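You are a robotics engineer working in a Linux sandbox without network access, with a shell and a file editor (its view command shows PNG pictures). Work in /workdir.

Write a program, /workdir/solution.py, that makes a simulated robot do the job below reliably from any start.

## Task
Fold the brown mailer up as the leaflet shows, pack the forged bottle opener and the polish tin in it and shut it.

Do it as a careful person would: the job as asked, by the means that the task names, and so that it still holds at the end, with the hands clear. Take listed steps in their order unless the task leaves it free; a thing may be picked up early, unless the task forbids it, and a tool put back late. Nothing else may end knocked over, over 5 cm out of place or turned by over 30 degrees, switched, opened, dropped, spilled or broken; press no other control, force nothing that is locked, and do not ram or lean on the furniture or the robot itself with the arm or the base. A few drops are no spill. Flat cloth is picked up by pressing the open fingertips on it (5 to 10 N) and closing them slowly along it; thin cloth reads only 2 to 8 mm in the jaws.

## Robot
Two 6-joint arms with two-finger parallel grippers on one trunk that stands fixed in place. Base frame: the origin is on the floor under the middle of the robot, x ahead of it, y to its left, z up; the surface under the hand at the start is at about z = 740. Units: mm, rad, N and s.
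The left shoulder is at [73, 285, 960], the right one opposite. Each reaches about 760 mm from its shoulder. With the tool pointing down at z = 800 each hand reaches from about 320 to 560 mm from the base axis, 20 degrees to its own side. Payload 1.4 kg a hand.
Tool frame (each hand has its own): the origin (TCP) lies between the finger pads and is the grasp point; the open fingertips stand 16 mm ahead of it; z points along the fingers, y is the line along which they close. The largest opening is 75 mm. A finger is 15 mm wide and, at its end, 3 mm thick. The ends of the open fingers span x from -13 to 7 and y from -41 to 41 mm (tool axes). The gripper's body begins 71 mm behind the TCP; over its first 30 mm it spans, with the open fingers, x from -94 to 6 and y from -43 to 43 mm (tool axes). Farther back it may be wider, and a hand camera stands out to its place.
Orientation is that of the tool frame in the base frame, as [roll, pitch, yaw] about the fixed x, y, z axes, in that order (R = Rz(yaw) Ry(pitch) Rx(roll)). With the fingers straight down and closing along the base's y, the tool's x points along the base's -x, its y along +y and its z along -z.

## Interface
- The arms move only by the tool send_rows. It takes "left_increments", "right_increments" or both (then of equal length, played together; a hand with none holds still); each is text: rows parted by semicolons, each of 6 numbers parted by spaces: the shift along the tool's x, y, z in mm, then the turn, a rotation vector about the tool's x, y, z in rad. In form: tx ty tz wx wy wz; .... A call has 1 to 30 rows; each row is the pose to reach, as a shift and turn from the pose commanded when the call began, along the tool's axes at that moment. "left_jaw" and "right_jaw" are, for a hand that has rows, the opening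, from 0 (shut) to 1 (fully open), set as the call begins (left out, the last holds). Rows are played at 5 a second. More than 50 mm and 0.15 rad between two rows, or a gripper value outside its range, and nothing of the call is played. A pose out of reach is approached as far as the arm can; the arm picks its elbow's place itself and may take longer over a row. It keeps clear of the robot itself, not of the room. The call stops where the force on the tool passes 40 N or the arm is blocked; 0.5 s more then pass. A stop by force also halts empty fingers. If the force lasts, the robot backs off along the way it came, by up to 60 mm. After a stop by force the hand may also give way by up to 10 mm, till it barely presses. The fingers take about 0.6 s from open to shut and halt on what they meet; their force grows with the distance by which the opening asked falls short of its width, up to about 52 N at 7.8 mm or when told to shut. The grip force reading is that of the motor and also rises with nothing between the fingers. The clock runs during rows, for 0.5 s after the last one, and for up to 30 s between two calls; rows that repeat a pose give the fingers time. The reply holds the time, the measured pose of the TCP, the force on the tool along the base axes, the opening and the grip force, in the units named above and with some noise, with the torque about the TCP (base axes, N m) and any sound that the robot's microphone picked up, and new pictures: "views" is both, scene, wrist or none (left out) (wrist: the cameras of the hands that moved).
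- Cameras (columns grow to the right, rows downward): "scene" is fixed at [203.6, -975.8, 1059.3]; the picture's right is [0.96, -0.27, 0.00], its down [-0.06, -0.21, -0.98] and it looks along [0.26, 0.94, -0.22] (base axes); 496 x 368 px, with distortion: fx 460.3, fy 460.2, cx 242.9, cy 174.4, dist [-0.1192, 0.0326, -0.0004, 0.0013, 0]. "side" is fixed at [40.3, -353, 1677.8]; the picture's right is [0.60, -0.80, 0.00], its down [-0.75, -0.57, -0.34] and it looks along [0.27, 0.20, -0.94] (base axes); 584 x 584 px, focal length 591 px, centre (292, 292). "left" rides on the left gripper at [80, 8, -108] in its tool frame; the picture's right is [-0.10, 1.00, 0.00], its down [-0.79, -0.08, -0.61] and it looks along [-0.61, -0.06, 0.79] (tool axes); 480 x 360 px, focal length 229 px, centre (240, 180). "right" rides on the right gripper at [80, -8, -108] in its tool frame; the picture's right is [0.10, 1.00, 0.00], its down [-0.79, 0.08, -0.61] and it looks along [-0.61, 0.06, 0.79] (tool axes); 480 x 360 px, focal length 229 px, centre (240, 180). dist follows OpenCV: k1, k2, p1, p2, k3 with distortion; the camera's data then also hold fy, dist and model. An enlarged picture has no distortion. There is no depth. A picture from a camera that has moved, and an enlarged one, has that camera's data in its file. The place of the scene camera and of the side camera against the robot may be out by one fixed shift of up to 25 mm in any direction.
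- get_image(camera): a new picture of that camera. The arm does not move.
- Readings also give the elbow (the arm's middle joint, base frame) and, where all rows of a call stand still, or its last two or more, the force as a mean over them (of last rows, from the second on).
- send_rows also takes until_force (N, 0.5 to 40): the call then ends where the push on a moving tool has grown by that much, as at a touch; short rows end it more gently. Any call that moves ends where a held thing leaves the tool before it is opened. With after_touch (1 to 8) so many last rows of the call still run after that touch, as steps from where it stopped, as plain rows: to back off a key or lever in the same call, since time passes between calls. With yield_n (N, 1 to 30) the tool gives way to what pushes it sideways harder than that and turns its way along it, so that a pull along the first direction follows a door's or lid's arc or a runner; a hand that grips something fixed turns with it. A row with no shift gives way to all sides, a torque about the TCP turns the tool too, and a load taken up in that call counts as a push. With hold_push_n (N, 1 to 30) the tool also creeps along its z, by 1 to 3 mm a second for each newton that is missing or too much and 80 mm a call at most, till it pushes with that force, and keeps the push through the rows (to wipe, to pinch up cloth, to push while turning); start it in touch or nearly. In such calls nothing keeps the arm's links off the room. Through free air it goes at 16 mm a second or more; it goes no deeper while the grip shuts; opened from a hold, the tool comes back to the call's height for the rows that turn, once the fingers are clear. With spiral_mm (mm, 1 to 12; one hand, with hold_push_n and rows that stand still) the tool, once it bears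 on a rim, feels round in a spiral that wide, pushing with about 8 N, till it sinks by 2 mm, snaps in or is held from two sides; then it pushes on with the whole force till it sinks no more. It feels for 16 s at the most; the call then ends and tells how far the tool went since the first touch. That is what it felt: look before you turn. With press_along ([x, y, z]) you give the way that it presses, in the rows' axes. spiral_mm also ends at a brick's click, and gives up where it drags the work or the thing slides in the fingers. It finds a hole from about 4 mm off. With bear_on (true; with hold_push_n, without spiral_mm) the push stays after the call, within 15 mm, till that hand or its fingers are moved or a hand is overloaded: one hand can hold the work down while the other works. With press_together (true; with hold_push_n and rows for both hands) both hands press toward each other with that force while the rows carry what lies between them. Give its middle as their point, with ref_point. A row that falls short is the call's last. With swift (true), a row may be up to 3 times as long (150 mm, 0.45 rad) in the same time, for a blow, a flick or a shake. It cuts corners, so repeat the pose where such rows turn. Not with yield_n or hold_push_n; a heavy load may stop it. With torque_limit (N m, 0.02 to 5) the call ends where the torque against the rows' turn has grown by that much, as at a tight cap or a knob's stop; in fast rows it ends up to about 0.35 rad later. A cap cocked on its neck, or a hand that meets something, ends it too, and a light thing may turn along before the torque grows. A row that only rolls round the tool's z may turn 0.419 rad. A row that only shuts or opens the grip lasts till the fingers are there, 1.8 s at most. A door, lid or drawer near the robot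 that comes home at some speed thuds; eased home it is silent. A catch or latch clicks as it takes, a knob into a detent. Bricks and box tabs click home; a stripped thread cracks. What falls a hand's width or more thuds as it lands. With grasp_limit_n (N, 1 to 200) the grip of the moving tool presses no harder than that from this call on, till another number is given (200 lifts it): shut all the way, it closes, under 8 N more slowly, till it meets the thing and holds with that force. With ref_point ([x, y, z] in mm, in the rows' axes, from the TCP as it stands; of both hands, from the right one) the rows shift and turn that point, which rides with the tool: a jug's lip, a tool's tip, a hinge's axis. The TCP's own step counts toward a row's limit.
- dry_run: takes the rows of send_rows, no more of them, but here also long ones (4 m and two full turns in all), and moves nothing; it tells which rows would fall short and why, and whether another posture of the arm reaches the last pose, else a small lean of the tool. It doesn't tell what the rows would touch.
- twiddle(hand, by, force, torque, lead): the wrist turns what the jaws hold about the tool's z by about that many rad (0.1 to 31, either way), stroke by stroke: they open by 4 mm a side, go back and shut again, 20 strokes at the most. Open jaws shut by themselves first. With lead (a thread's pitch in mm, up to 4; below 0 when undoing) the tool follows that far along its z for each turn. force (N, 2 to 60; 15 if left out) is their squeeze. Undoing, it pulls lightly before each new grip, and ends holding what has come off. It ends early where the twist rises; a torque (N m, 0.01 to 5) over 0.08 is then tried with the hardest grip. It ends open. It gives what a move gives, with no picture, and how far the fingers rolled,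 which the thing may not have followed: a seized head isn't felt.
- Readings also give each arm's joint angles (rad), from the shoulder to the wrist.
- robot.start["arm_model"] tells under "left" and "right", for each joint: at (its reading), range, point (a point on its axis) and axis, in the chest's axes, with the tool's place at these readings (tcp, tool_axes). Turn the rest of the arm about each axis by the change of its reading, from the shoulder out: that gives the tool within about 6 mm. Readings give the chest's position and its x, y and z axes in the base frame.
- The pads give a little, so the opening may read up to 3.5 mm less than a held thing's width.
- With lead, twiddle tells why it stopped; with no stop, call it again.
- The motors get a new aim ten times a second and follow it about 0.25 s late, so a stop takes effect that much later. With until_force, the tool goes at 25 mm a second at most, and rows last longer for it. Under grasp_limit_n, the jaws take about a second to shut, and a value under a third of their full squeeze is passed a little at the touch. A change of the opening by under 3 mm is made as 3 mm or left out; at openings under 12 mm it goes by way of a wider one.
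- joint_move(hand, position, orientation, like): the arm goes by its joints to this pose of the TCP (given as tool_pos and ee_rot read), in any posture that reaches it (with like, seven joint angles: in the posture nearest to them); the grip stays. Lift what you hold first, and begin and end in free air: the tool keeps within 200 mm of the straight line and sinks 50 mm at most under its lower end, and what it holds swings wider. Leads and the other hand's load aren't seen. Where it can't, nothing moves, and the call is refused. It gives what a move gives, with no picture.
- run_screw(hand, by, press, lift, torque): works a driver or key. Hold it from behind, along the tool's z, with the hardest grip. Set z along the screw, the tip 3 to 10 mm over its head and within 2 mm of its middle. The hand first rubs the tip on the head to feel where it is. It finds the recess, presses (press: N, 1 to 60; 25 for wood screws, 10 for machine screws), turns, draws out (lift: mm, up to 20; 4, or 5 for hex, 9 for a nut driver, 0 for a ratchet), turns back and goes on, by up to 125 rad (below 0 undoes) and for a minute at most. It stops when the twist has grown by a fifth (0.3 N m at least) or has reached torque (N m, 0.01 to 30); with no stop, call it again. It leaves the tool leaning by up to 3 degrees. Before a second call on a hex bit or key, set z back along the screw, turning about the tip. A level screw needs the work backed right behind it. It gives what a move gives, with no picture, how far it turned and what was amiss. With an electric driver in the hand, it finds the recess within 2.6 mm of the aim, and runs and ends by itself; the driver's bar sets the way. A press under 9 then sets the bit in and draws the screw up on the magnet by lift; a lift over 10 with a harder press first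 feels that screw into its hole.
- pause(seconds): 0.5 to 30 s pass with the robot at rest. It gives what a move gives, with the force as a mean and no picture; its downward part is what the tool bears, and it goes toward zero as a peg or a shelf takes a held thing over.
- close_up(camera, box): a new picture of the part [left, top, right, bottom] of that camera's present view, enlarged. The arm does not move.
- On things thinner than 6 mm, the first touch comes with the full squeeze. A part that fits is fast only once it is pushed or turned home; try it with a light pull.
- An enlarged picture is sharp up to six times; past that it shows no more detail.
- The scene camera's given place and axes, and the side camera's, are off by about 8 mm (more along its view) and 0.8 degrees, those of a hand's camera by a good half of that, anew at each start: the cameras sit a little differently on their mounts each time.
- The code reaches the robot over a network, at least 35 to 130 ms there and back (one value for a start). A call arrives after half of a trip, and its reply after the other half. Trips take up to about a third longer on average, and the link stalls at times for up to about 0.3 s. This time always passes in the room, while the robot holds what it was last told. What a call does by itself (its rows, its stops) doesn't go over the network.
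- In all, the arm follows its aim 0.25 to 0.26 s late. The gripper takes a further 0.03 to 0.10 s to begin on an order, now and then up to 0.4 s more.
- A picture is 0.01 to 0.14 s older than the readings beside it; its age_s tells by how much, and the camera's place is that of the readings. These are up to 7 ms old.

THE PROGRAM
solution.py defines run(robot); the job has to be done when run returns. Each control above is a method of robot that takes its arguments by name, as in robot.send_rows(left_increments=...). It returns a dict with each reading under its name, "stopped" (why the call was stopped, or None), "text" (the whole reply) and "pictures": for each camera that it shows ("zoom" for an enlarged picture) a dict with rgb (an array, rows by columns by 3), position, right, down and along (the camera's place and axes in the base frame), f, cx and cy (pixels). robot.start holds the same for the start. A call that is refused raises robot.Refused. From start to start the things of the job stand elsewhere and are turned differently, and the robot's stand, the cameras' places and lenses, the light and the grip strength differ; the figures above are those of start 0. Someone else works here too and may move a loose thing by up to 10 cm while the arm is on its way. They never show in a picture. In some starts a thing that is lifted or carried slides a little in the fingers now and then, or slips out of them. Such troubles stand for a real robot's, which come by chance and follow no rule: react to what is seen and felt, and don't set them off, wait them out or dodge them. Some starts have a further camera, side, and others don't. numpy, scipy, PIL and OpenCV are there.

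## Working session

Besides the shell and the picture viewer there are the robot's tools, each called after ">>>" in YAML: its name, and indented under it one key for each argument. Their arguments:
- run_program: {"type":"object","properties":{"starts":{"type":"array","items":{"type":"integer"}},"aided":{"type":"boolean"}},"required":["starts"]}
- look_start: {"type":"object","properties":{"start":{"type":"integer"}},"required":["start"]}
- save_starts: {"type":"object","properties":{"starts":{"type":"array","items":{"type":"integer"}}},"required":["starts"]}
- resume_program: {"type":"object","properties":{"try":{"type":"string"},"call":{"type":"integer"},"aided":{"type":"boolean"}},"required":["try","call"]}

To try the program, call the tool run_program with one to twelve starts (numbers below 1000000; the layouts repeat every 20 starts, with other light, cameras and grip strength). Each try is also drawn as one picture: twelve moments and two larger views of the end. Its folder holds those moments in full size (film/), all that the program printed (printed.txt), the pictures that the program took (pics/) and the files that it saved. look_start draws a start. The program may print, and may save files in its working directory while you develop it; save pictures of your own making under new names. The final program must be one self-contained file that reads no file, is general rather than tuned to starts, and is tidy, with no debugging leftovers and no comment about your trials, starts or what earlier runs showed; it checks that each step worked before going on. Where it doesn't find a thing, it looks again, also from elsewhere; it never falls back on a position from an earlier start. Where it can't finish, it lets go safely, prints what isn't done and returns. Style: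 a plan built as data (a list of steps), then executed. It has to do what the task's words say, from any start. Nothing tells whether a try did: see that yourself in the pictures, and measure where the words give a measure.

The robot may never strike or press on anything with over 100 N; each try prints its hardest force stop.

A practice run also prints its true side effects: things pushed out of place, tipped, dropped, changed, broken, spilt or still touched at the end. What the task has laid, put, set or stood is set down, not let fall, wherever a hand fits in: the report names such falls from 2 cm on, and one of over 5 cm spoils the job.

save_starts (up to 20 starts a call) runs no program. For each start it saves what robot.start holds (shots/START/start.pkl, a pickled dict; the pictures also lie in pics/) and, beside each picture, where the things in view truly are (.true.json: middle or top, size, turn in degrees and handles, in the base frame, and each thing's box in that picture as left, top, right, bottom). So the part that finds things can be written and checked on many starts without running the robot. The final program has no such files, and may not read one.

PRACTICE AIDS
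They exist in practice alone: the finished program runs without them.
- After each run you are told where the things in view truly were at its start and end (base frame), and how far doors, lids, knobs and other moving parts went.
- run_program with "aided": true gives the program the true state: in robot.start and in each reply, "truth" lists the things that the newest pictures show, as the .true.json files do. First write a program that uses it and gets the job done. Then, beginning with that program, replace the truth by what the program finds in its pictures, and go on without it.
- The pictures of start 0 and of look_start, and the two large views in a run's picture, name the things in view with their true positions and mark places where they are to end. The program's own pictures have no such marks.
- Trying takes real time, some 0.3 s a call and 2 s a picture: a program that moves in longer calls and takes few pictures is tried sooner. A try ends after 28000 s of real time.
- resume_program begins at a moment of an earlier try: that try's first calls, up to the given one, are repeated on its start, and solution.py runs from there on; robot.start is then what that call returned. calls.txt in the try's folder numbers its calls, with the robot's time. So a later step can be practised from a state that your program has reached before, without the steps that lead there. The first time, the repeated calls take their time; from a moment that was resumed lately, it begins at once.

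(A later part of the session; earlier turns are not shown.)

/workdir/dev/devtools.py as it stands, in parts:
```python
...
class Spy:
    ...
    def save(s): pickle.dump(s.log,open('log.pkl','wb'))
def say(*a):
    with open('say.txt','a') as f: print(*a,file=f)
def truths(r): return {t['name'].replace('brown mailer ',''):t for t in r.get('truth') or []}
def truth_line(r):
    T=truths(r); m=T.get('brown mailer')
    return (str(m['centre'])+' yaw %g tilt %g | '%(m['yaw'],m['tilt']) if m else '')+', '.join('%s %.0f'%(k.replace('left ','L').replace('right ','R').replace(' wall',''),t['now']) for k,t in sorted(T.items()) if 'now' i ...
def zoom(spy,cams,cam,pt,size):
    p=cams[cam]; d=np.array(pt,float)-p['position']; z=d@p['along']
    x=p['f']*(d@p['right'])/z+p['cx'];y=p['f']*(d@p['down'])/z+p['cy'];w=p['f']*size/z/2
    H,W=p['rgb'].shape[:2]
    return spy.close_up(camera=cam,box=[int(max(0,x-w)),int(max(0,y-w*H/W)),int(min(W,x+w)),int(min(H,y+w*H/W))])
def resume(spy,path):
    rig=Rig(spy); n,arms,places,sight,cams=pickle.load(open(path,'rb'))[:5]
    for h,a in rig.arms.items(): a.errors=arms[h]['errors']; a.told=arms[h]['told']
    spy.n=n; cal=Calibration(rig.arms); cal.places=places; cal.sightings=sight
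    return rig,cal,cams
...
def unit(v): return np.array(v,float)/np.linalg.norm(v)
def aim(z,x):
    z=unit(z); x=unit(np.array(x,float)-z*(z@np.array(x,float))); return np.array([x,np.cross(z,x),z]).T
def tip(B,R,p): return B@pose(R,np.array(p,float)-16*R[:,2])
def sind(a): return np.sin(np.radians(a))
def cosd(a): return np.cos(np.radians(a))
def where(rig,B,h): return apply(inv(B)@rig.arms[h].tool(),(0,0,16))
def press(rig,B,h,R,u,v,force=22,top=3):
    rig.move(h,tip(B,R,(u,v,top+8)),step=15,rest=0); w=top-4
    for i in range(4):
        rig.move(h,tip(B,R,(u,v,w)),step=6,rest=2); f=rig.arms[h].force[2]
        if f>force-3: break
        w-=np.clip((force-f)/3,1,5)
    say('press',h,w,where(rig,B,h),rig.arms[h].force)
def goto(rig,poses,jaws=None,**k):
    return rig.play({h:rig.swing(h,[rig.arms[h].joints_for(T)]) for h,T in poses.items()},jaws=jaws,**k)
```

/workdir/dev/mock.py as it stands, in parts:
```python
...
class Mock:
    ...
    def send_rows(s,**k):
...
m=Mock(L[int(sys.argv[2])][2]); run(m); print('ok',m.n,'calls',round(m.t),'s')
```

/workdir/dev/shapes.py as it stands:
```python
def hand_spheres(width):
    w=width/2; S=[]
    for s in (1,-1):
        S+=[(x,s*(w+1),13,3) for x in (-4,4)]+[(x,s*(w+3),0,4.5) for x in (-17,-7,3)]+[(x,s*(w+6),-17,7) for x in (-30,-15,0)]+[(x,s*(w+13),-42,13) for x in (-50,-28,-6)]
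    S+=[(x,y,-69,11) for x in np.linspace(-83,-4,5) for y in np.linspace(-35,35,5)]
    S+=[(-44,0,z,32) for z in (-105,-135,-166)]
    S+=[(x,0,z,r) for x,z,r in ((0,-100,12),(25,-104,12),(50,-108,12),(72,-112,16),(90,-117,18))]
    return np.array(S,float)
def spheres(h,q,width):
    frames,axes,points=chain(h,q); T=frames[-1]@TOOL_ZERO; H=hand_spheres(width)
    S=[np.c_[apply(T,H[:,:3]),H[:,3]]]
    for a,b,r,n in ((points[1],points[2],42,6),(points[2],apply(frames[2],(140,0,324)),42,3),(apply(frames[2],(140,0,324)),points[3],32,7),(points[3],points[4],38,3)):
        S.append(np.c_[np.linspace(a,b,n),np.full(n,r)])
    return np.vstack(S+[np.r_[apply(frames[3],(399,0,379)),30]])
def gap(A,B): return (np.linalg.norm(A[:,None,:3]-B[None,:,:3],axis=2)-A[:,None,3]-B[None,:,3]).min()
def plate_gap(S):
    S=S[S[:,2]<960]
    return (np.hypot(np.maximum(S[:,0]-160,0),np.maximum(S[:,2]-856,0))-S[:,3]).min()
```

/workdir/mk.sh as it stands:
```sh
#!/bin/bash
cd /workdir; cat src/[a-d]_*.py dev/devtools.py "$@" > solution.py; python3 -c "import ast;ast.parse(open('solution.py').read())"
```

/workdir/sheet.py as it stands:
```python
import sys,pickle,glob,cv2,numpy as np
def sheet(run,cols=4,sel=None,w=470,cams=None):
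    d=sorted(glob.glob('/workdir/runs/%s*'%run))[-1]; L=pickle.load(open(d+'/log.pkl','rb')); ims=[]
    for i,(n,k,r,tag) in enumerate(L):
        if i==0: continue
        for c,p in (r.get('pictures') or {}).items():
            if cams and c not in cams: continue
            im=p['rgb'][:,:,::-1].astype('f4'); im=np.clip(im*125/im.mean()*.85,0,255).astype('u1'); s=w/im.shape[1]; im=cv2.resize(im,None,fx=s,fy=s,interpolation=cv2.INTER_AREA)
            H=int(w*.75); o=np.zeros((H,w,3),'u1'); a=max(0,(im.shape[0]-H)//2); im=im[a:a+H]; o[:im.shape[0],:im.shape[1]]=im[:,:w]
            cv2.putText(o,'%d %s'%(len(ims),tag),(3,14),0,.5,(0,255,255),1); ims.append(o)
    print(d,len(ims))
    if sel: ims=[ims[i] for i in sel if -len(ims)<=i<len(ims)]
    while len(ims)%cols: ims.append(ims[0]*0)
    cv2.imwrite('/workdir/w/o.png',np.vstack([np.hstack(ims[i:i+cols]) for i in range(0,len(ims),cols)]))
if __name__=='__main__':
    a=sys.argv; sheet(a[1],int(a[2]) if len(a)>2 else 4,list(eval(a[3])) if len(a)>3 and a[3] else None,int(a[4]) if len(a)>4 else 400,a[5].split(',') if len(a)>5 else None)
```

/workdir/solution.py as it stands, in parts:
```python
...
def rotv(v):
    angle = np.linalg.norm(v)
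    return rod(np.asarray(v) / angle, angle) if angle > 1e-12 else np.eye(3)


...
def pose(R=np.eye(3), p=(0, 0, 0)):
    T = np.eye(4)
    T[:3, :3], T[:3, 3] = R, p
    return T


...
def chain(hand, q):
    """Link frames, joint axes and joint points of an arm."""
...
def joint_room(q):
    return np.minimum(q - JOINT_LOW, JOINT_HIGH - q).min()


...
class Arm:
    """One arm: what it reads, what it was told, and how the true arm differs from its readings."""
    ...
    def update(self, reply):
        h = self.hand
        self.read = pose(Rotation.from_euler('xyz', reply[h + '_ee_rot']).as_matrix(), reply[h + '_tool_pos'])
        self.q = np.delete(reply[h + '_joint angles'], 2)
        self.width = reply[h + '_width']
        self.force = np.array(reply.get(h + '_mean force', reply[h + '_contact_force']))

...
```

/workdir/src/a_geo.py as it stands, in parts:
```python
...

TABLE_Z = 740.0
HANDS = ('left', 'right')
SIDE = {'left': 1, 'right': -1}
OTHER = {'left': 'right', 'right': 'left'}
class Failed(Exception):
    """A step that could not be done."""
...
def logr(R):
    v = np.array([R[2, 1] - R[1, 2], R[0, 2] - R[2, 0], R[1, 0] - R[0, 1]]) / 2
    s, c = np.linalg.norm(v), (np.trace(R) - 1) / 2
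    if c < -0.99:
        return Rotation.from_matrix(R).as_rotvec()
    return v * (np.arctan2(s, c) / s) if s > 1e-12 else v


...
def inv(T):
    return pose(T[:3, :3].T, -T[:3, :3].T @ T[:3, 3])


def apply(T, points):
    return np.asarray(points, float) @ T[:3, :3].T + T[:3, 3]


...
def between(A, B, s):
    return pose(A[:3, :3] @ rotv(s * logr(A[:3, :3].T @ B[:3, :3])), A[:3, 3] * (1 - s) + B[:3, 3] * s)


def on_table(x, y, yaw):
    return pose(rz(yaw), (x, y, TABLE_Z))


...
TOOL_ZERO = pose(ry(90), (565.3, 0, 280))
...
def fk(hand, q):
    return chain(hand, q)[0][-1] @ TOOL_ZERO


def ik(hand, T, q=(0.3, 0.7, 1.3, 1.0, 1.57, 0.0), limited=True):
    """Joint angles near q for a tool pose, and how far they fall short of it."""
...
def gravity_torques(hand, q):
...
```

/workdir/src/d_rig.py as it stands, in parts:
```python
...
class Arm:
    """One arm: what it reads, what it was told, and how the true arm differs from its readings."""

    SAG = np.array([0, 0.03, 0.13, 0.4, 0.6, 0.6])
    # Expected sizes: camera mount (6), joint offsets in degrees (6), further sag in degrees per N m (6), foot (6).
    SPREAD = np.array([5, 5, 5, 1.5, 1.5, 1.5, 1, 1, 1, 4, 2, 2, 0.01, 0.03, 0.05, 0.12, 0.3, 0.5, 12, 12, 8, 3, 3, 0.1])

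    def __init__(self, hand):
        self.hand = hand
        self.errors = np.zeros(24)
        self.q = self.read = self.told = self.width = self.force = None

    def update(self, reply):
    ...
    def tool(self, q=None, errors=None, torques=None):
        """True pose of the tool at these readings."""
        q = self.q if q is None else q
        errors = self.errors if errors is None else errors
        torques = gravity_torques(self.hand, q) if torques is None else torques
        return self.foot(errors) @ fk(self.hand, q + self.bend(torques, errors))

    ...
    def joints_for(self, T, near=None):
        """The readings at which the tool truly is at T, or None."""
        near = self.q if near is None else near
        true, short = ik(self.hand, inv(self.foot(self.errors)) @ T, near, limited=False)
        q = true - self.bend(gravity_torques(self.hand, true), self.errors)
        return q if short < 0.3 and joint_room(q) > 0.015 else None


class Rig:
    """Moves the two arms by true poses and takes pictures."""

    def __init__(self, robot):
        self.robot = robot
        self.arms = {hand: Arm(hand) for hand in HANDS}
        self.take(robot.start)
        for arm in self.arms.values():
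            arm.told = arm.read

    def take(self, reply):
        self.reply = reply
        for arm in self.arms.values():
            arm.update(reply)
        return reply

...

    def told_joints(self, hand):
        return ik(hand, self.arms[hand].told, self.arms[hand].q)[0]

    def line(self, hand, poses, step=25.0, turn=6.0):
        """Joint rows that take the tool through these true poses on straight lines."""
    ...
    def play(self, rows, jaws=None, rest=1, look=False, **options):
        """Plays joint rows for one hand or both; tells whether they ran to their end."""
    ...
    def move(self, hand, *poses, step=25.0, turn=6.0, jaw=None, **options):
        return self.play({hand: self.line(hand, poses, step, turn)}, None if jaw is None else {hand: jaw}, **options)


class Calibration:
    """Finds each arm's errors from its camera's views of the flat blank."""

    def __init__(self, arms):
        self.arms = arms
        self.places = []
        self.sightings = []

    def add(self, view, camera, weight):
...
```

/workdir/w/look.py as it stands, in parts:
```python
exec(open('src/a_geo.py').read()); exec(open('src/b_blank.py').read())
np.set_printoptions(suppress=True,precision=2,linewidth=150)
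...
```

```bash
cd /workdir; cat runs/019*/say.txt
```

```text
press right -12.433333333333334 [  0.7 128.6   1.8] [-7.1 -4.4 24. ]
 left [ -31.2 -117.9    0.4] [ 0.2 -0.4  2.6]
 left [ -33.  -107.5    0.2] [-8.2  2.3  3.4]
up [-39.9 -94.5  45.8] [-5.6  0.9 -1. ] [361.0, -38.0, 760.0] yaw -95 tilt 13 | back 6, front 2, lid 7
released [ -30.  -116.4   43.4] [ 1.5 -1.8 -0.7] [359.0, -38.0, 742.0] yaw -95 tilt 0 | front 1
again [-29.8 -81.   29.7] [-2.8  2.2 -0.7] [359.0, -38.0, 742.0] yaw -95 tilt 0 | front 1
at -58 [-30.4 -58.9  28.5] [-0.2 -0.1 -0.3] [359.0, -38.0, 742.0] yaw -95 tilt 0 | front 1
back [ -30.3 -106.8   29.1] [ 1.8 -2.4 -0.3] [359.0, -38.0, 742.0] yaw -95 tilt 0 | front 1
at -42 [-29.3 -42.3  30.2] [-2.5  3.2  0.8] [359.0, -38.0, 742.0] yaw -95 tilt 0 | front 1
back [ -30.4 -105.9   28.5] [ 1.  -0.4 -1.2] [359.0, -38.0, 742.0] yaw -95 tilt 0 | front 1
  !! 35 None ['left hand out of reach, approached as far as the arm can: row 7 (row 7: the arm would meet the other arm; short by 8.0 mm and 0.0 rad)']
at -25 [-30.6 -42.7  30.3] [-2.8  2.3  0.3] [359.0, -38.0, 742.0] yaw -95 tilt 0 | front 1
back [ -29.  -108.2   28.5] [ 0.8 -2.  -0.3] [359.0, -38.0, 742.0] yaw -95 tilt 0 | front 1
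checkpoint s 38
```

```bash
cd /workdir && cat >> dev/devtools.py <<'E'
PIV={'front wall':(0,-56.4),'back wall':(0,56.4),'left outer wall':(-98.2,0),'right outer wall':(98.2,0)}
def truth_place(r):
    T=truths(r); m=T.get('brown mailer')
    if not m: return None
    P=[((0,0),m['centre'][:2])]+[(p,T[k]['pivot'][:2]) for k,p in PIV.items() if k in T]
    f=least_squares(lambda x:np.r_[np.ravel([apply(on_table(*x),(*p,0))[:2]-q for p,q in P]),x[2]-m['yaw']],[*m['centre'][:2],m['yaw']])
    return f.x
class X:
    """Experiment context: box frame from the truth."""
    def __init__(s,robot,path,origin=(350,-43,-95)):
        s.spy=Spy(robot); s.rig,s.cal,s.cams=resume(s.spy,path); st=pickle.load(open(path,'rb'))
        s.off=on_table(*s.cal.places[0])@inv(on_table(*origin)); s.B=st[5] if len(st)>5 else on_table(*s.cal.places[0]); s.a=st[6] if len(st)>6 else {}
    def snap(s,tag,pt=(0,0,40),size=420,cam='scene',hands=HANDS,follow=True):
        s.spy.tag=tag; r=zoom(s.spy,s.cams,cam,apply(s.B,pt),size); p=truth_place(r)
        for k,t in truths(r).items():
            if 'now' in t: s.a[k]=t['now']
        say(tag,*['%s%s%s'%(h[0],where(s.rig,s.B,h).round(),s.rig.arms[h].force.round()) for h in hands],truth_line(r))
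        if p is not None and follow and truths(r)['brown mailer']['tilt']<2: s.B=s.off@on_table(*p)
    def st(s,h,tag=''): say(tag,h,where(s.rig,s.B,h),s.rig.arms[h].force,s.rig.arms[h].width)
    def T(s,R,*p): return tip(s.B,R,p)
    def go(s,h,R,*p,jaw=None): return goto(s.rig,{h:s.T(R,*p)},None if jaw is None else {h:jaw})
    def path(s,h,R,*ps,**k): return s.rig.move(h,*[s.T(R,*p) for p in ps],**k)
    def press(s,h,R,u,v,f=22,top=3): press(s.rig,s.B,h,R,u,v,f,top)
    def keep(s,name):
        pickle.dump((s.spy.n,{h:vars(a) for h,a in s.rig.arms.items()},s.cal.places,s.cal.sightings,s.cams,s.B,s.a),open(name+'.pkl','wb')); say('checkpoint',name,s.spy.n)
def lean(du,dv,cam):
    """Tool whose wrist leans du degrees toward +u and dv toward +v; the camera stands at bearing cam (0 = +u, 90 = +v)."""
    return aim((-np.tan(np.radians(du)),-np.tan(np.radians(dv)),-1),(cosd(cam),sind(cam),0))
E
cat > dev/x4.py <<'E'
def run(robot):
    x=X(robot,'/workdir/runs/008_start4/state.pkl'); rig=x.rig
    try:
        R={'left':lean(-15,0,-90),'right':lean(15,0,-90)}; U={'left':-100,'right':100}
        both=lambda w,B:{h:rig.line(h,[tip(B,R[h],(U[h],20,w))],step=10) for h in HANDS}
        goto(rig,{h:x.T(R[h],U[h],20,30) for h in HANDS},{'left':0,'right':0})
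        rig.play(both(8,x.B)); rig.play(both(-1,x.B),rest=2); x.st('left'); x.st('right')
        G=x.off@on_table(335,-30,-108)
        rig.play({h:rig.line(h,[tip(between(x.B,G,s),R[h],(U[h],20,-1)) for s in np.linspace(.1,1,10)]) for h in HANDS},rest=2); x.st('left'); x.st('right')
        rig.play(both(60,G)); x.snap('dragged')
        RH=lean(-25,-10,-110); RL=lean(0,0,-20)
        x.go('right',lean(0,0,-90),140,100,80); x.go('right',RL,101,214,40); x.go('left',RH,0,10,30); x.press('left',RH,0,10)
        n=unit((.34,.94,0)); c=np.array([99,207.6,0])+n*2.5
        def arc(a,d): return np.array([c[0],56.4+(c[1]-56.4)*cosd(a),(c[1]-56.4-3)*sind(a)])-n*d
        x.path('right',RL,arc(0,-6)+(0,0,8),arc(0,-6),step=8,rest=3); x.st('right')
        x.path('right',RL,arc(0,16),step=5,rest=2); x.st('right')
        x.path('right',RL,*[arc(a,16) for a in (3,7,12,18,24,30,36,42,48)],step=25,rest=1); x.snap('up',(0,100,60))
        x.path('right',RL,arc(48,-30),rest=1); x.snap('released',(0,100,60))
        x.keep('a')
        x.path('right',RL,(200,180,130)); x.path('left',RH,(0,10,60))
        RH=lean(35,0,-90); RW=lean(-15,0,180)
        x.go('left',RW,-130,-116,60); x.go('right',RH,160,-5,80); x.go('right',RH,20,-5,30); x.press('right',RH,20,-5)
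        x.path('left',RW,(-30,-116,30),(-30,-116,8),(-30,-116,0),step=12,rest=3); x.st('left')
        arc=lambda a,d=0,r=55:(-30,-56.4-r*cosd(a)+d,52*sind(a))
        x.path('left',RW,arc(0,26),step=5,rest=2); x.st('left')
        x.path('left',RW,*[arc(a,d) for a,d in ((8,26),(16,26),(24,26),(32,24),(42,20),(52,16),(65,10))],step=15,rest=1); x.snap('up')
        x.path('left',RW,(-30,-118,45),step=10,rest=1); x.snap('released')
        x.path('left',RW,(-30,-112,15),(-30,-95,20),(-30,-80,30),step=10,rest=1); x.snap('again')
        for v in (-58,-40):
            x.path('left',RW,(-30,v,30),step=10,rest=3); x.snap('at %d'%v)
            x.path('left',RW,(-30,-105,30),step=15,rest=1); x.snap('back')
        x.keep('b')
    finally: x.spy.save()
E
./mk.sh dev/x4.py; python3 dev/mock.py 008 10
```

```text
Traceback (most recent call last):
  File "/workdir/dev/mock.py", line 37, in <module>
    m=Mock(L[int(sys.argv[2])][2]); run(m); print('ok',m.n,'calls',round(m.t),'s')
                                    ~~~^^^
  File "/workdir/solution.py", line 659, in run
    x.go('right',lean(0,0,-90),140,100,80); x.go('right',RL,101,214,40); x.go('left',RH,0,10,30); x.press('left',RH,0,10)
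                                            ~~~~^^^^^^^^^^^^^^^^^^^^^^^
  File "/workdir/solution.py", line 640, in go
    def go(s,h,R,*p,jaw=None): return goto(s.rig,{h:s.T(R,*p)},None if jaw is None else {h:jaw})
                                      ~~~~^^^^^^^^^^^^^^^^^^^^^^^^^^^^^^^^^^^^^^^^^^^^^^^^^^^^^^
  File "/workdir/solution.py", line 619, in goto
    return rig.play({h:rig.swing(h,[rig.arms[h].joints_for(T)]) for h,T in poses.items()},jaws=jaws,**k)
                       ~~~~~~~~~^^^^^^^^^^^^^^^^^^^^^^^^^^^^^^^
  File "/workdir/solution.py", line 498, in swing
    fine = [fk(hand, last + (q - last) * s) for s in np.linspace(0, 1, 9)]
                             ~~^~~~~~
TypeError: unsupported operand type(s) for -: 'NoneType' and 'float'
```

```bash
cd /workdir && python3 - <<'E'
s=open('dev/x4.py').read().replace("rig.play(both(60,G)); x.snap","rig.play(both(60,G)); x.B=G; x.snap")
open('dev/x4.py','w').write(s)
s=open('dev/devtools.py').read().replace("""def goto(rig,poses,jaws=None,**k):
""","""def goto(rig,poses,jaws=None,**k):
    for h,T in poses.items():
        if rig.arms[h].joints_for(T) is None: raise Failed('%s no reach %s %s'%(h,T[:3,3].round(),ik(h,T,rig.arms[h].q,False)[0].round(2).tolist()))
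""")
open('dev/devtools.py','w').write(s)
s=open('dev/mock.py').read().replace("m=Mock(L[int(sys.argv[2])][2]); run(m); print","""m=Mock(L[int(sys.argv[2])][2])
try: run(m)
except G['Failed'] as e:
    import traceback; print('FAILED',e,[f.line[:150] for f in traceback.extract_tb(e.__traceback__) if f.name=='run'])
print""")
open('dev/mock.py','w').write(s)
E
./mk.sh dev/x4.py; python3 dev/mock.py 008 10
```

```text
call 23 {'arms': 23} {'left': array([257.,  28., 757.])}
call 29 {'arms': 16} {'left': array([301.,  15., 788.])}
call 30 {'arms': 23} {'left': array([238.,  34., 788.])}
ok 30 calls 60 s
```

>>> resume_program:
  try: "008_start4"
  call: 10
  aided: true

```text
start 4: the program ran to its end; ended at 98 s after 45 calls; force stops 0; side effects: wares box is still touched; picture: runs/020_start4/film.png
truly, at the start (base frame, mm): brown mailer middle [350.0, -43.0, 741.0], turned -95.0 degrees; forged bottle opener middle [582.0, -356.0, 750.0], turned -98.0 degrees; brown mailer inside top [354.0, -43.0, 743.0], turned -95.0 degrees; polish tin middle [524.0, 154.0, 750.0], turned -44.0 degrees; brown mailer left inner wall middle [365.0, 141.0, 741.0], turned to 0.0 degrees (shut 90.0, open 0.0); brown mailer right inner wall middle [335.0, -227.0, 741.0], turned to 0.0 degrees (shut 90.0, open 0.0); brown mailer left wall top middle [362.0, 111.0, 741.0], turned to 0.0 degrees (shut 90.0, open 0.0); brown mailer right wall top middle [337.0, -197.0, 741.0], turned to 0.0 degrees (shut 90.0, open 0.0); brown mailer left front ear middle [278.0, 83.0, 741.0], turned to -0.0 degrees (shut 90.0, open 0.0); brown mailer left outer wall middle [360.0, 82.0, 741.0], turned to -0.0 degrees (shut 90.0, open 0.0); brown mailer right front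 ear middle [259.0, -156.0, 741.0], turned to -0.0 degrees (shut 90.0, open 0.0); brown mailer right outer wall middle [340.0, -168.0, 741.0], turned to -0.0 degrees (shut 90.0, open 0.0); brown mailer left back ear middle [441.0, 70.0, 741.0], turned to 0.0 degrees (shut 90.0, open 0.0)
truly, at the end (base frame, mm): brown mailer middle [349.0, -25.0, 741.0], turned -99.0 degrees; forged bottle opener middle [582.0, -356.0, 750.0], turned -98.0 degrees; brown mailer inside top [353.0, -26.0, 743.0], turned -99.0 degrees; polish tin middle [524.0, 154.0, 750.0], turned -44.0 degrees; brown mailer front wall middle [267.0, -12.0, 742.0], turned to 1.2 degrees (shut 90.0, open 0.0); brown mailer back wall middle [431.0, -39.0, 741.0], turned to 0.0 degrees (shut 90.0, open 0.0); brown mailer right outer wall middle [329.0, -149.0, 742.0], turned to 0.2 degrees (shut 90.0, open 0.0); brown mailer left front ear middle [287.0, 106.0, 742.0], turned to 0.0 degrees (shut 90.0, open 0.0); brown mailer right front ear middle [249.0, -130.0, 742.0], turned to 0.0 degrees (shut 90.0, open 0.0); brown mailer right wall top middle [324.0, -178.0, 742.0], turned to -0.0 degrees (shut 90.0, open 0.0); brown mailer right back ear middle [410.0, -156.0, 742.0], turned to 0.0 degrees (shut 90.0, open 0.0); brown mailer left outer wall middle [369.0, 98.0, 742.0], turned to 0.0 degrees (shut 90.0, open 0.0); brown mailer right inner wall middle [319.0, -207.0, 742.0], turned to -0.0 degrees (shut 90.0, open 0.0); brown mailer left wall top middle [373.0, 128.0, 742.0], turned to 0.0 degrees (shut 90.0, open 0.0); brown mailer lid middle [511.0, -51.0, 742.0], turned to -0.0 degrees (shut 90.0, open 0.0); brown mailer left back ear middle [448.0, 80.0, 742.0], turned to 0.0 degrees (shut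 90.0, open 0.0)
truly, parts that move: brown mailer left inner wall turns from 90 (shut) to 0 (open) degrees: 0 at the start, 0 to 0 on the way, -0 at the end; brown mailer right inner wall turns from 90 (shut) to 0 (open) degrees: 0 at the start, 0 to 0 on the way, -0 at the end; brown mailer left wall top turns from 90 (shut) to 0 (open) degrees: 0 at the start, 0 to 0 on the way, 0 at the end; brown mailer right wall top turns from 90 (shut) to 0 (open) degrees: 0 at the start, 0 to 0 on the way, -0 at the end; brown mailer left front ear turns from 90 (shut) to 0 (open) degrees: -0 at the start, -0 to -0 on the way, 0 at the end; brown mailer left outer wall turns from 90 (shut) to 0 (open) degrees: -0 at the start, -0 to -0 on the way, 0 at the end; brown mailer right front ear turns from 90 (shut) to 0 (open) degrees: -0 at the start, -0 to -0 on the way, 0 at the end; brown mailer right outer wall turns from 90 (shut) to 0 (open) degrees: -0 at the start, -0 to 0.2 on the way, 0.2 at the end
```

```bash
cd /workdir; cat runs/020*/say.txt; python3 sheet.py 020 3 '(1,2,3,5,8,9)' 420
```

```text
 left [-97.4  19.2   2.4] [-2.5  2.1  7.9] 0.0
 right [99.6 18.4  2.7] [-1.5 -1.4  9. ] 0.0
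 left [-103.5   20.9    2.6] [-1.2  0.9  4.2] 0.0
 right [88.3  2.5  3.3] [ 5.4 -5.6 12.9] 0.0
dragged l[-99.  19.  59.][-0.  0. -1.] r[101.  20.  58.][ 1. -0. -2.] [345.0, -36.0, 742.0] yaw -98 tilt 0 | 
press left -6.2700000000000005 [1.3 6.  2.5] [-2.1  7.7 19.7]
 right [101.2 216.    1.9] [-6.3 -2.3  1.1] 0.0
 right [ 98.2 207.5   1. ] [ 8.8  0.  -0.6] 0.0
up l[1. 6. 3.][-0.  7. 19.] r[ 98. 145. 113.][-5. -3. -1.] [345.0, -36.0, 741.0] yaw -98 tilt 0 | 
released l[1. 6. 3.][-2.  7. 20.] r[110. 188. 114.][-6. -1. -0.] [345.0, -36.0, 741.0] yaw -98 tilt 0 | 
checkpoint a 29
press right -14.003333333333332 [ 8.8 -7.5  1.9] [-1.6 -6.8 16.4]
 left [ -29.5 -118.2    1.9] [0.7 0.3 6.5] 0.0
 left [ -32.3 -108.     1.7] [-4.  -0.3  6.4] 0.0
up l[-30. -72.  46.][ 1. -0. -2.] r[ 7. -5.  2.][ 0. -6. 14.] [349.0, -26.0, 741.0] yaw -99 tilt 0 | front 1
released l[ -29. -119.   44.][ 1. -2. -0.] r[18. -7.  2.][-0. -5. 15.] [349.0, -26.0, 741.0] yaw -99 tilt 0 | front 1
again l[-30. -81.  31.][-2.  1.  2.] r[19. -7.  2.][-1. -5. 14.] [349.0, -25.0, 741.0] yaw -99 tilt 0 | front 1
at -58 l[-30. -58.  30.][-2.  2.  1.] r[19. -7.  2.][-0. -5. 14.] [349.0, -25.0, 741.0] yaw -99 tilt 0 | front 1
back l[ -30. -107.   31.][ 1. -2. -1.] r[19. -7.  2.][ 0. -6. 15.] [349.0, -25.0, 741.0] yaw -99 tilt 0 | front 1
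at -40 l[-30. -42.  31.][-2.  2.  1.] r[19. -7.  2.][-0. -5. 14.] [349.0, -25.0, 741.0] yaw -99 tilt 0 | front 1
back l[ -31. -107.   30.][ 1. -3. -0.] r[19. -7.  2.][ 1. -4. 14.] [349.0, -25.0, 741.0] yaw -99 tilt 0 | front 1
checkpoint b 55
/workdir/runs/020_start4 10
```

View /workdir/w/o.png

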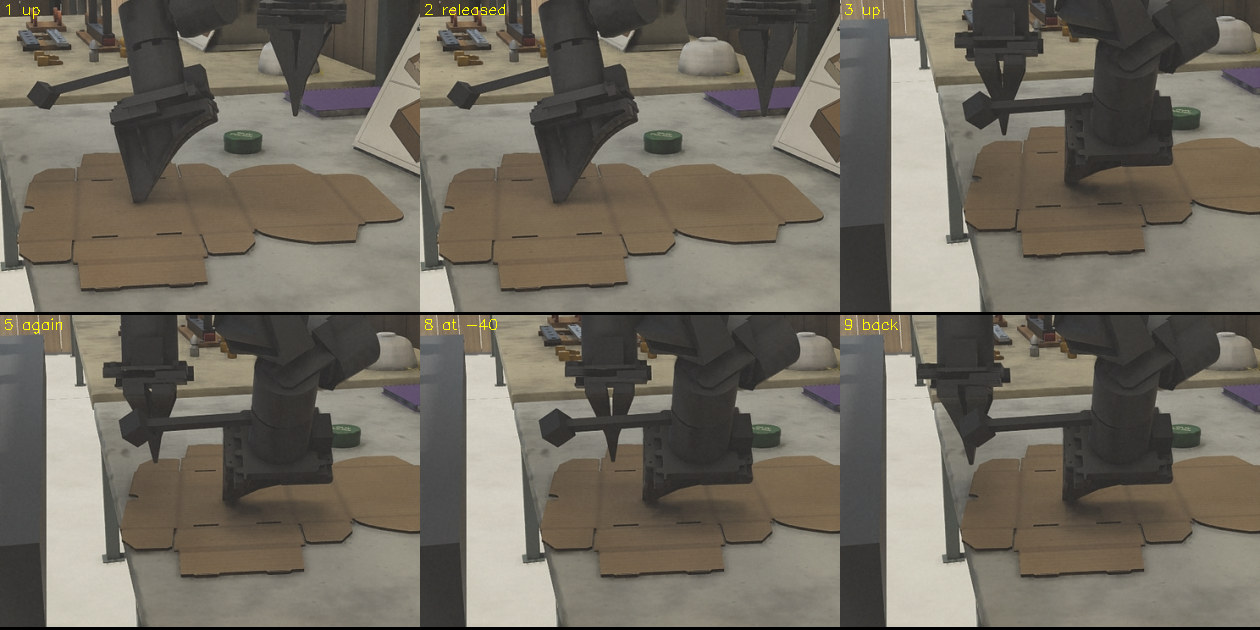

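```bash
cd /workdir && cat > w/kp.py <<'E'
import pickle,re,runpy,numpy as np
G=runpy.run_path('solution.py'); globals().update({k:v for k,v in G.items() if not k.startswith('__')})
np.set_printoptions(precision=3)
D=[]
for run in ('014','015','019','020'):
    L=pickle.load(open('runs/%s_start4/log.pkl'%run,'rb')); st=pickle.load(open('runs/008_start4/state.pkl','rb'))
    told={h:st[1][h]['told'] for h in HANDS}
    for n,k,r,tag in L[1:]:
        if n!='send_rows': continue
        if r['stopped'] or 'out of reach' in r['text']: break
        for h in HANDS:
            if h+'_increments' in k:
                x=np.array(k[h+'_increments'].split(';')[-1].split(),float); told[h]=told[h]@pose(rotv(x[3:]),x[:3])
            q=np.delete(r[h+'_joint angles'],2); Tr=pose(Rotation.from_euler('xyz',r[h+'_ee_rot']).as_matrix(),r[h+'_tool_pos'])
            dq=ik(h,told[h],q)[0]-ik(h,Tr,q)[0]
            fr,ax,pt=chain(h,q); J=np.vstack([np.cross(ax,Tr[:3,3]-pt).T/1000,ax.T])
            tau=-J.T@np.r_[r[h+'_contact_force'],r[h+'_moment']]
            D.append((dq,tau,np.linalg.norm(r[h+'_contact_force'])))
dq=np.array([d[0] for d in D]); tau=np.array([d[1] for d in D]); F=np.array([d[2] for d in D])
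for j in range(6):
    A=np.c_[dq[:,j],np.ones(len(dq))]; c=np.linalg.lstsq(A,tau[:,j],rcond=None)[0]
    print(j,c,'res',np.std(A@c-tau[:,j]).round(3),'range',np.abs(tau[:,j]).max().round(2),'free',np.percentile(np.abs(tau[F<4.5,j]),[50,90]),np.percentile(np.abs(dq[F<4.5,j]),[50,90]))
print(L[3][2]['text'])
E
python3 w/kp.py
```

```text
0 [134.042   0.424] res 0.494 range 2.74 free [0.172 0.335] [0.002 0.005]
1 [264.031   0.441] res 1.325 range 9.22 free [0.201 0.464] [0.003 0.008]
2 [57.242  0.65 ] res 1.294 range 4.04 free [0.593 0.972] [0.004 0.011]
3 [13.98  -0.005] res 0.441 range 1.78 free [0.45 0.71] [0.004 0.011]
4 [13.886  0.001] res 0.122 range 1.29 free [0.08  0.209] [0.003 0.008]
5 [ 9.388 -0.023] res 0.072 range 0.44 free [0.055 0.11 ] [0.002 0.007]
t: 37.7
left_tool_pos: [375.2, 55.0, 761.5]
left_ee_rot: [-2.845, -0.042, 3.128]
left_contact_force: [-2.5, 2.2, 7.0]
left_mean force: [-2.52, 2.07, 7.88]
left_moment: [0.06, -0.07, 0.01]
left_width: 0.0
left_finger_force: 43.4
left_joint angles: [0.494, 0.792, 0.0, 1.67, 0.574, 1.288, 0.501]
left_elbow: [243.0, 202.1, 1144.8]
right_tool_pos: [359.1, -143.8, 756.8]
right_ee_rot: [2.9, 0.038, 3.058]
right_contact_force: [-1.0, -1.3, 8.3]
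right_mean force: [-1.5, -1.44, 9.02]
right_moment: [-0.01, -0.01, 0.01]
right_width: 0.0
right_finger_force: 43.8
right_joint angles: [0.328, 0.604, 0.0, 2.025, 0.38, 1.367, 0.422]
right_elbow: [221.0, -244.9, 1177.1]
left joints allow a turn about the tool's z of: [2.618, -1.571]
right joints allow a turn about the tool's z of: [1.571, -2.618]
chest position: [-0.2, 0.0, 960.0]
chest axes: [[1.0, 0.0, 0.0002], [0.0, 1.0, 0.0], [-0.0002, 0.0, 1.0]]
```

```bash
cd /workdir && cat >> w/kp.py <<'E'
np.set_printoptions(precision=2,suppress=True,linewidth=200)
last=None
for d,t,f in D:
    if f>7 and (last is None or np.abs(d-last).max()>.012): print(np.degrees(d),t,round(f)); last=d
E
python3 w/kp.py | tail -32
```

```text
left joints allow a turn about the tool's z of: [2.618, -1.571]
right joints allow a turn about the tool's z of: [1.571, -2.618]
chest position: [-0.2, 0.0, 960.0]
chest axes: [[1.0, 0.0, 0.0002], [0.0, 1.0, 0.0], [-0.0002, 0.0, 1.0]]
[-0.09  0.7   0.24 -1.16  0.09  0.18] [ 0.32  1.72 -0.03 -0.71  0.16  0.04] 9
[ 0.36  1.02  0.53 -2.15  1.01  0.39] [ 1.55  6.03  2.51 -0.57  0.39 -0.03] 24
[ 0.36  0.84  0.6  -2.01  1.81  0.34] [ 1.21  4.95  2.24 -0.37  0.36 -0.03] 20
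[ 0.03  0.55  0.48 -1.4   0.29  0.16] [ 0.05  1.79 -0.09 -0.78  0.33  0.  ] 10
[ 0.34  0.99  0.53 -2.13  0.92  0.27] [ 1.5   5.81  2.26 -0.68  0.36  0.04] 24
[ 0.16  0.06 -0.35 -1.95 -3.76  1.29] [ 1.68 -0.09 -1.32 -1.04 -0.93  0.27] 7
[ 0.37  0.95  0.54 -2.14  1.08  0.28] [ 1.52  5.2   2.1  -0.61  0.22  0.  ] 22
[ 0.22  0.33 -0.45 -4.09 -5.36  1.94] [ 2.24  0.5  -1.61 -1.69 -1.29  0.44] 11
[ 0.39  0.92  0.56 -2.17  1.17  0.34] [ 1.76  5.77  2.78 -0.31  0.25 -0.03] 23
[-0.18  0.86 -0.26 -0.57 -0.48 -0.27] [-0.01  2.43 -0.07 -0.91 -0.01 -0.19] 10
[-0.14  1.29 -0.01 -1.36 -0.43 -0.2 ] [ 0.02  6.31  2.12 -0.5  -0.03 -0.08] 17
[ 0.02  1.51  0.34 -2.2  -0.25 -0.27] [-0.21  8.97  2.48 -1.13  0.06 -0.23] 26
[-0.5   0.23 -0.36 -2.87  4.04 -1.59] [-1.74  0.05 -1.67 -1.44  0.91 -0.31] 8
[-0.14  1.57  0.52 -2.16 -0.33 -0.51] [ 0.12  8.52  3.13 -0.49 -0.03 -0.12] 23
[-0.11  1.39  0.52 -0.3  -0.46 -0.44] [ 0.43  8.5   4.03  0.36 -0.07  0.02] 20
[-0.22  0.06  0.63 -1.03  0.28  0.01] [ 0.09  2.    0.09 -0.82  0.28  0.01] 8
[-0.03  0.71 -0.16 -0.53  0.36  0.13] [ 0.22  2.33  0.79 -0.39  0.28 -0.02] 8
[ 0.47  0.72  0.47  3.19 -1.72  0.34] [ 2.74  4.7   3.5   0.92 -0.63 -0.  ] 16
[ 0.09 -0.49  1.11 -0.65  0.07  0.04] [ 0.5  -0.83 -1.53 -1.78 -0.11 -0.22] 8
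[-0.09  0.56  0.21 -1.22  0.84 -0.1 ] [ 0.94  3.61  0.88 -0.48  0.28  0.01] 12
[ 0.16  1.04  0.4  -2.08  1.46 -0.09] [ 1.22  6.83  2.1  -0.59  0.76 -0.09] 21
[ 0.31 -0.06  0.47  1.6  -1.86  1.05] [ 1.23  1.31  2.06  1.74 -0.49  0.29] 8
[ 0.21  1.04  0.35 -1.98  1.63 -0.07] [ 1.9   6.66  2.31 -0.39  0.46 -0.07] 20
[-0.2   0.86 -0.14  0.61  2.1  -0.83] [ 0.95  2.92  0.98  0.11  0.64 -0.17] 11
[-0.05  0.97 -0.09  0.8   3.06 -0.95] [ 1.36  3.75  0.75 -0.07  0.87 -0.14] 15
[-0.02  1.01 -0.01  1.08  3.89 -1.19] [ 1.37  4.8   1.49  0.2   1.15 -0.31] 17
[-0.26  0.35 -0.1  -3.75  4.07 -1.72] [-1.28  1.66  0.48 -0.46  0.86 -0.25] 8
[ 0.02  0.95  0.03  1.13  4.02 -1.13] [ 1.61  4.37  1.13  0.06  0.98 -0.2 ] 17
```

```bash
cd /workdir && python3 - <<'E'
s=open('src/d_rig.py').read()
s=s.replace("""    # Expected sizes""","""    STIFFNESS = np.array([240, 280, 240, 20, 15, 13.0])
    # Expected sizes""")
s=s.replace("""        self.q = self.read = self.told = self.width = self.force = None
""","""        self.q = self.read = self.told = self.aim = self.width = self.force = None
        self.load = np.zeros(3)

    def let_be(self):
        \"\"\"After a stop, the command is what the arm reads.\"\"\"
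        self.told, self.aim, self.load = self.read, self.q, np.zeros(3)
""")
s=s.replace("""

class Rig:""","""
    def levers(self, q):
        \"\"\"Joint torques in N m for each newton at the fingertips.\"\"\"
        frames, axes, points = chain(self.hand, q)
        return np.cross(axes, apply(frames[-1] @ TOOL_ZERO, (0, 0, TIP)) - points) / 1000

    def straining(self, q, load):
        \"\"\"The command under which the soft arm stays at q while its fingertips push with this force.\"\"\"
        return q + (1 / self.STIFFNESS + np.radians(self.SAG)) * (self.levers(q) @ load)

    def strain(self):
        return self.STIFFNESS * (ik(self.hand, self.told, self.q)[0] - self.q)

    def push(self):
        \"\"\"The force with which the fingertips push, from how far the joints trail their command.\"\"\"
        weights = np.array([0.2, 0.2, 0.2, 1, 1, 1])
        return np.linalg.lstsq(self.levers(self.q) * weights[:, None], self.strain() * weights, rcond=None)[0]

    def fingertip(self):
        torques = gravity_torques(self.hand, self.q) - self.levers(self.q) @ self.push()
        return apply(self.tool(torques=torques), (0, 0, TIP))


class Rig:""")
s=s.replace("            arm.told = arm.read\n","            arm.let_be()\n")
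a=s.index("    def told_joints"); b=s.index("class Calibration")
s=s[:a]+'''    def line(self, hand, goals, step=25.0, turn=6.0):
        """Rows that take the tool on straight lines through these goals: true poses, or poses with a push."""
        arm = self.arms[hand]
        q, load = arm.aim, arm.load
        rows, last = [], arm.tool(q)
        for goal in goals:
            T, push = goal if isinstance(goal, tuple) else (goal, np.zeros(3))
            move = inv(last) @ T
            n = max(1, int(0.99 + max(np.linalg.norm(move[:3, 3]) / step, np.linalg.norm(push - load) / 5,
                                      np.degrees(np.linalg.norm(logr(move[:3, :3]))) / turn)))
            for s in np.arange(1, n + 1) / n:
                q = arm.joints_for(between(last, T, s), q)
                if q is None:
                    raise Failed(f'the {hand} hand does not reach {T[:3, 3].round()}')
                rows.append((q, load + (push - load) * s))
            last, load = T, push
        return rows

    def swing(self, hand, goals):
        """Rows that take the arm through these postures."""
        rows, last = [], self.arms[hand].aim
        for q in goals:
            fine = [fk(hand, last + (q - last) * s) for s in np.linspace(0, 1, 9)]
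            moves = [inv(a) @ b for a, b in zip(fine, fine[1:])]
            n = int(8 * max(max(np.linalg.norm(m[:3, 3]) / 36, np.linalg.norm(logr(m[:3, :3])) / 0.12) for m in moves)) + 1
            rows += [(last + (q - last) * (i + 1) / n, np.zeros(3)) for i in range(n)]
            last = q
        return rows

    def play(self, rows, jaws=None, rest=1, look=False, **options):
        """Plays rows for one hand or both; tells whether they ran to their end."""
        n = max(map(len, rows.values())) + rest
        rows = {h: r + r[-1:] * (n - len(r)) for h, r in rows.items()}
        for first in range(0, n, 30):
            call = dict(options)
            for hand in rows:
                arm, part = self.arms[hand], rows[hand][first:first + 30]
                poses = [fk(hand, arm.straining(*row)) for row in part]
                call[hand + '_increments'] = '; '.join(
                    '%.3f %.3f %.3f %.5f %.5f %.5f' % (*T[:3, 3], *logr(T[:3, :3])) for T in inv(arm.told) @ poses)
                if jaws and hand in jaws and first == 0:
                    call[hand + '_jaw'] = min(1.0, jaws[hand] / 75)
                arm.told, (arm.aim, arm.load) = poses[-1], part[-1]
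            if look and first + 30 >= n:
                call['views'] = 'wrist'
            reply = self.take(self.robot.send_rows(**call))
            if reply['stopped'] or 'out of reach' in reply['text']:
                for hand in rows:
                    self.arms[hand].let_be()
                return False
        return True

    def move(self, hand, *goals, step=25.0, turn=6.0, jaw=None, **options):
        return self.play({hand: self.line(hand, goals, step, turn)}, None if jaw is None else {hand: jaw}, **options)


'''+s[b:]
open('src/d_rig.py','w').write(s)
s=open('src/a_geo.py').read().replace("TABLE_Z = 740.0\n","TABLE_Z = 740.0\nTIP = 16.0\n")
open('src/a_geo.py','w').write(s)
s=open('dev/devtools.py').read()
s=s.replace("a.told=arms[h]['told']","a.told=arms[h]['told']; a.aim=arms[h].get('aim',ik(h,a.told,a.q)[0]); a.load=arms[h].get('load',np.zeros(3))")
s=s.replace("def where(rig,B,h): return apply(inv(B)@rig.arms[h].tool(),(0,0,16))","def where(rig,B,h): return apply(inv(B),rig.arms[h].fingertip())")
s=s.replace("def tip(B,R,p): return B@pose(R,np.array(p,float)-16*R[:,2])","def tip(B,R,p): return B@pose(R,np.array(p,float)-16*R[:,2]+(0,0,6.7*abs(R[2,0])+2.4*abs(R[2,1])))")
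s=s.replace("s.rig.arms[h].force.round())","(s.B[:3,:3].T@s.rig.arms[h].push()).round())")
s=s.replace("where(s.rig,s.B,h),s.rig.arms[h].force,s.rig.arms[h].width)","where(s.rig,s.B,h),'push',s.B[:3,:3].T@s.rig.arms[h].push(),'read',-s.B[:3,:3].T@s.rig.arms[h].force,s.rig.arms[h].width)")
s=s.replace("    def T(s,R,*p): return tip(s.B,R,p)","    def T(s,R,*p): return tip(s.B,R,p) if len(p)==3 else (tip(s.B,R,p[:3]),s.B[:3,:3]@np.array(p[3:],float))")
s=s.replace("    def press(s,h,R,u,v,f=22,top=3): press(s.rig,s.B,h,R,u,v,f,top)","    def press(s,h,R,u,v,f=(0,0,-22),top=3): s.path(h,R,(u,v,top+6),(u,v,top),(u,v,top,0,0,-4),(u,v,top,*f),step=12,rest=2); s.st(h,'press')")
a=s.index("def press(rig"); b=s.index("def goto"); s=s[:a]+s[b:]
open('dev/devtools.py','w').write(s)
E
cat > dev/x5.py <<'E'
def run(robot):
    x=X(robot,'/workdir/runs/008_start4/state.pkl'); rig=x.rig
    try:
        RH=lean(30,5,-90); RW=lean(0,-10,180); U=-15
        x.go('left',RW,-130,-116,60,jaw=0); x.go('right',RH,160,-5,80,jaw=0); x.go('right',RH,10,5,30); x.press('right',RH,10,5,(0,-5,-24))
        x.path('left',RW,(-30,-114,30),(-25,-114,8),(-25,-114,0,0,0,-2),step=12,rest=3); x.st('left')
        arc=lambda a,f,r=55:(-25,-56.4-r*cosd(a),52.6*sind(a),0,f*cosd(a*.5),-f*sind(a*.5)+(3 if a else 0))
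        x.path('left',RW,arc(0,14),step=5,rest=2); x.st('left'); x.st('right')
        x.path('left',RW,*[arc(a,f) for a,f in ((5,14),(12,14),(20,14),(30,13),(42,10),(52,8),(62,6))],step=15,rest=1); x.snap('up')
        x.path('left',RW,(-25,-118,45),step=10,rest=1); x.snap('released')
        x.path('left',RW,(-25,-112,15),(-25,-95,20),(-25,-80,30),step=10,rest=1); x.snap('again')
        for v in (-58,-40):
            x.path('left',RW,(-25,v,30),step=10,rest=3); x.st('left'); x.snap('at %d'%v)
            x.path('left',RW,(-25,-105,30),step=15,rest=1); x.snap('back')
        x.keep('b')
    finally: x.spy.save()
E
./mk.sh dev/x5.py; python3 dev/mock.py 008 10
```

```text
call 5 {'arms': 6} {'left': array([226.,  -9., 755.])}
call 6 {'arms': -4} {'left': array([274., -22., 771.])}
call 7 {'arms': -5} {'left': array([277., -17., 808.])}
call 8 {'arms': 14} {'left': array([224.,  -9., 802.])}
call 9 {'arms': 4} {'left': array([263., -12., 787.])}
call 10 {'arms': 2} {'left': array([285., -14., 787.])}
call 11 {'arms': 4} {'left': array([237., -10., 787.])}
call 12 {'arms': 2} {'left': array([303., -15., 787.])}
call 13 {'arms': 2} {'left': array([237., -10., 787.])}
ok 13 calls 29 s
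```

```bash
cd /workdir && cat > w/scan.py <<'E'
import runpy,numpy as np,itertools
G=runpy.run_path('/workdir/solution.py'); globals().update({k:v for k,v in G.items() if not k.startswith('__')})
exec(open('/workdir/dev/shapes.py').read())
ARM={h:Arm(h) for h in HANDS}
def S(h,B,R,p,width=0):
    q,e=ik(h,tip(B,R,p[:3]))
    if e>.3: q,e=ik(h,tip(B,R,p[:3]),(0.3,.9,1.6,.5,1.57,1.5))
    if e>.3: q,e=ik(h,tip(B,R,p[:3]),(0.3,.9,1.6,.5,1.57,-1.5))
    qq=ARM[h].straining(q,B[:3,:3]@np.array(p[3:],float)) if len(p)>3 else q
    if e>.3 or min(joint_room(q),joint_room(qq))<.1 or q[2]<.6: return None
    return spheres(h,qq,width)
E
cat > w/s1.py <<'E'
exec(open('w/scan.py').read())
B=on_table(360,0,-90); out=[]
for lu in (0,-15,-25):
  RW=lean(lu,-10,180); P=[S('left',B,RW,p) for p in ((-20,-111,0,0,14,0),(-20,-95,35,0,10,0),(-20,-40,40,0,8,0))]
  for du,dv,cam,hv in itertools.product((10,20,30,40),(-10,0,10,20),range(-180,180,30),(10,)):
    H=S('right',B,lean(du,dv,cam),(10,hv,3,0,-5,-24))
    if H is not None: out.append((round(min(gap(p,H) for p in P)),lu,du,dv,cam,hv))
for lu in (0,-15,-25):
  for du in (10,20,30,40): print(sorted([o for o in out if o[1]==lu and o[2]==du],reverse=True)[:4])
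E
python3 w/s1.py
```

```text
[(8, 0, 10, 20, -30, 10), (1, 0, 10, 20, -150, 10), (0, 0, 10, 20, 0, 10), (-2, 0, 10, 20, -60, 10)]
[(22, 0, 20, 20, -60, 10), (13, 0, 20, 20, -30, 10), (5, 0, 20, 10, -60, 10), (-2, 0, 20, 20, 0, 10)]
[(29, 0, 30, 20, -60, 10), (19, 0, 30, 20, -30, 10), (16, 0, 30, 10, -60, 10), (5, 0, 30, 20, -90, 10)]
[(37, 0, 40, 20, -60, 10), (29, 0, 40, 20, -30, 10), (26, 0, 40, 20, -90, 10), (24, 0, 40, 10, -60, 10)]
[(21, -15, 10, 20, -60, 10), (9, -15, 10, 20, -30, 10), (0, -15, 10, 10, -60, 10), (-2, -15, 10, 20, 0, 10)]
[(25, -15, 20, 20, -60, 10), (17, -15, 20, 20, -30, 10), (14, -15, 20, 10, -60, 10), (12, -15, 20, 20, -90, 10)]
[(37, -15, 30, 20, -60, 10), (34, -15, 30, 20, -90, 10), (29, -15, 30, 10, -60, 10), (27, -15, 30, 10, -90, 10)]
[(55, -15, 40, 20, -90, 10), (51, -15, 40, 20, -60, 10), (50, -15, 40, 10, -90, 10), (45, -15, 40, 10, -60, 10)]
[(20, -25, 10, 20, -60, 10), (13, -25, 10, 20, -30, 10), (7, -25, 10, 20, -90, 10), (3, -25, 10, 10, -60, 10)]
[(31, -25, 20, 20, -90, 10), (28, -25, 20, 20, -60, 10), (23, -25, 20, 10, -90, 10), (20, -25, 20, 0, -90, 10)]
[(48, -25, 30, 20, -90, 10), (41, -25, 30, 20, -60, 10), (41, -25, 30, 10, -90, 10), (40, -25, 30, 0, -90, 10)]
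[(60, -25, 40, 20, -90, 10), (57, -25, 40, -10, -90, 10), (56, -25, 40, 10, -90, 10), (56, -25, 40, 0, -90, 10)]
```

```bash
cd /workdir && sed -i 's/RH=lean(30,5,-90); RW=lean(0,-10,180)/RH=lean(35,10,-90); RW=lean(-20,-10,180)/' dev/x5.py && ./mk.sh dev/x5.py; python3 dev/mock.py 008 10
```

```text
ok 13 calls 29 s
```

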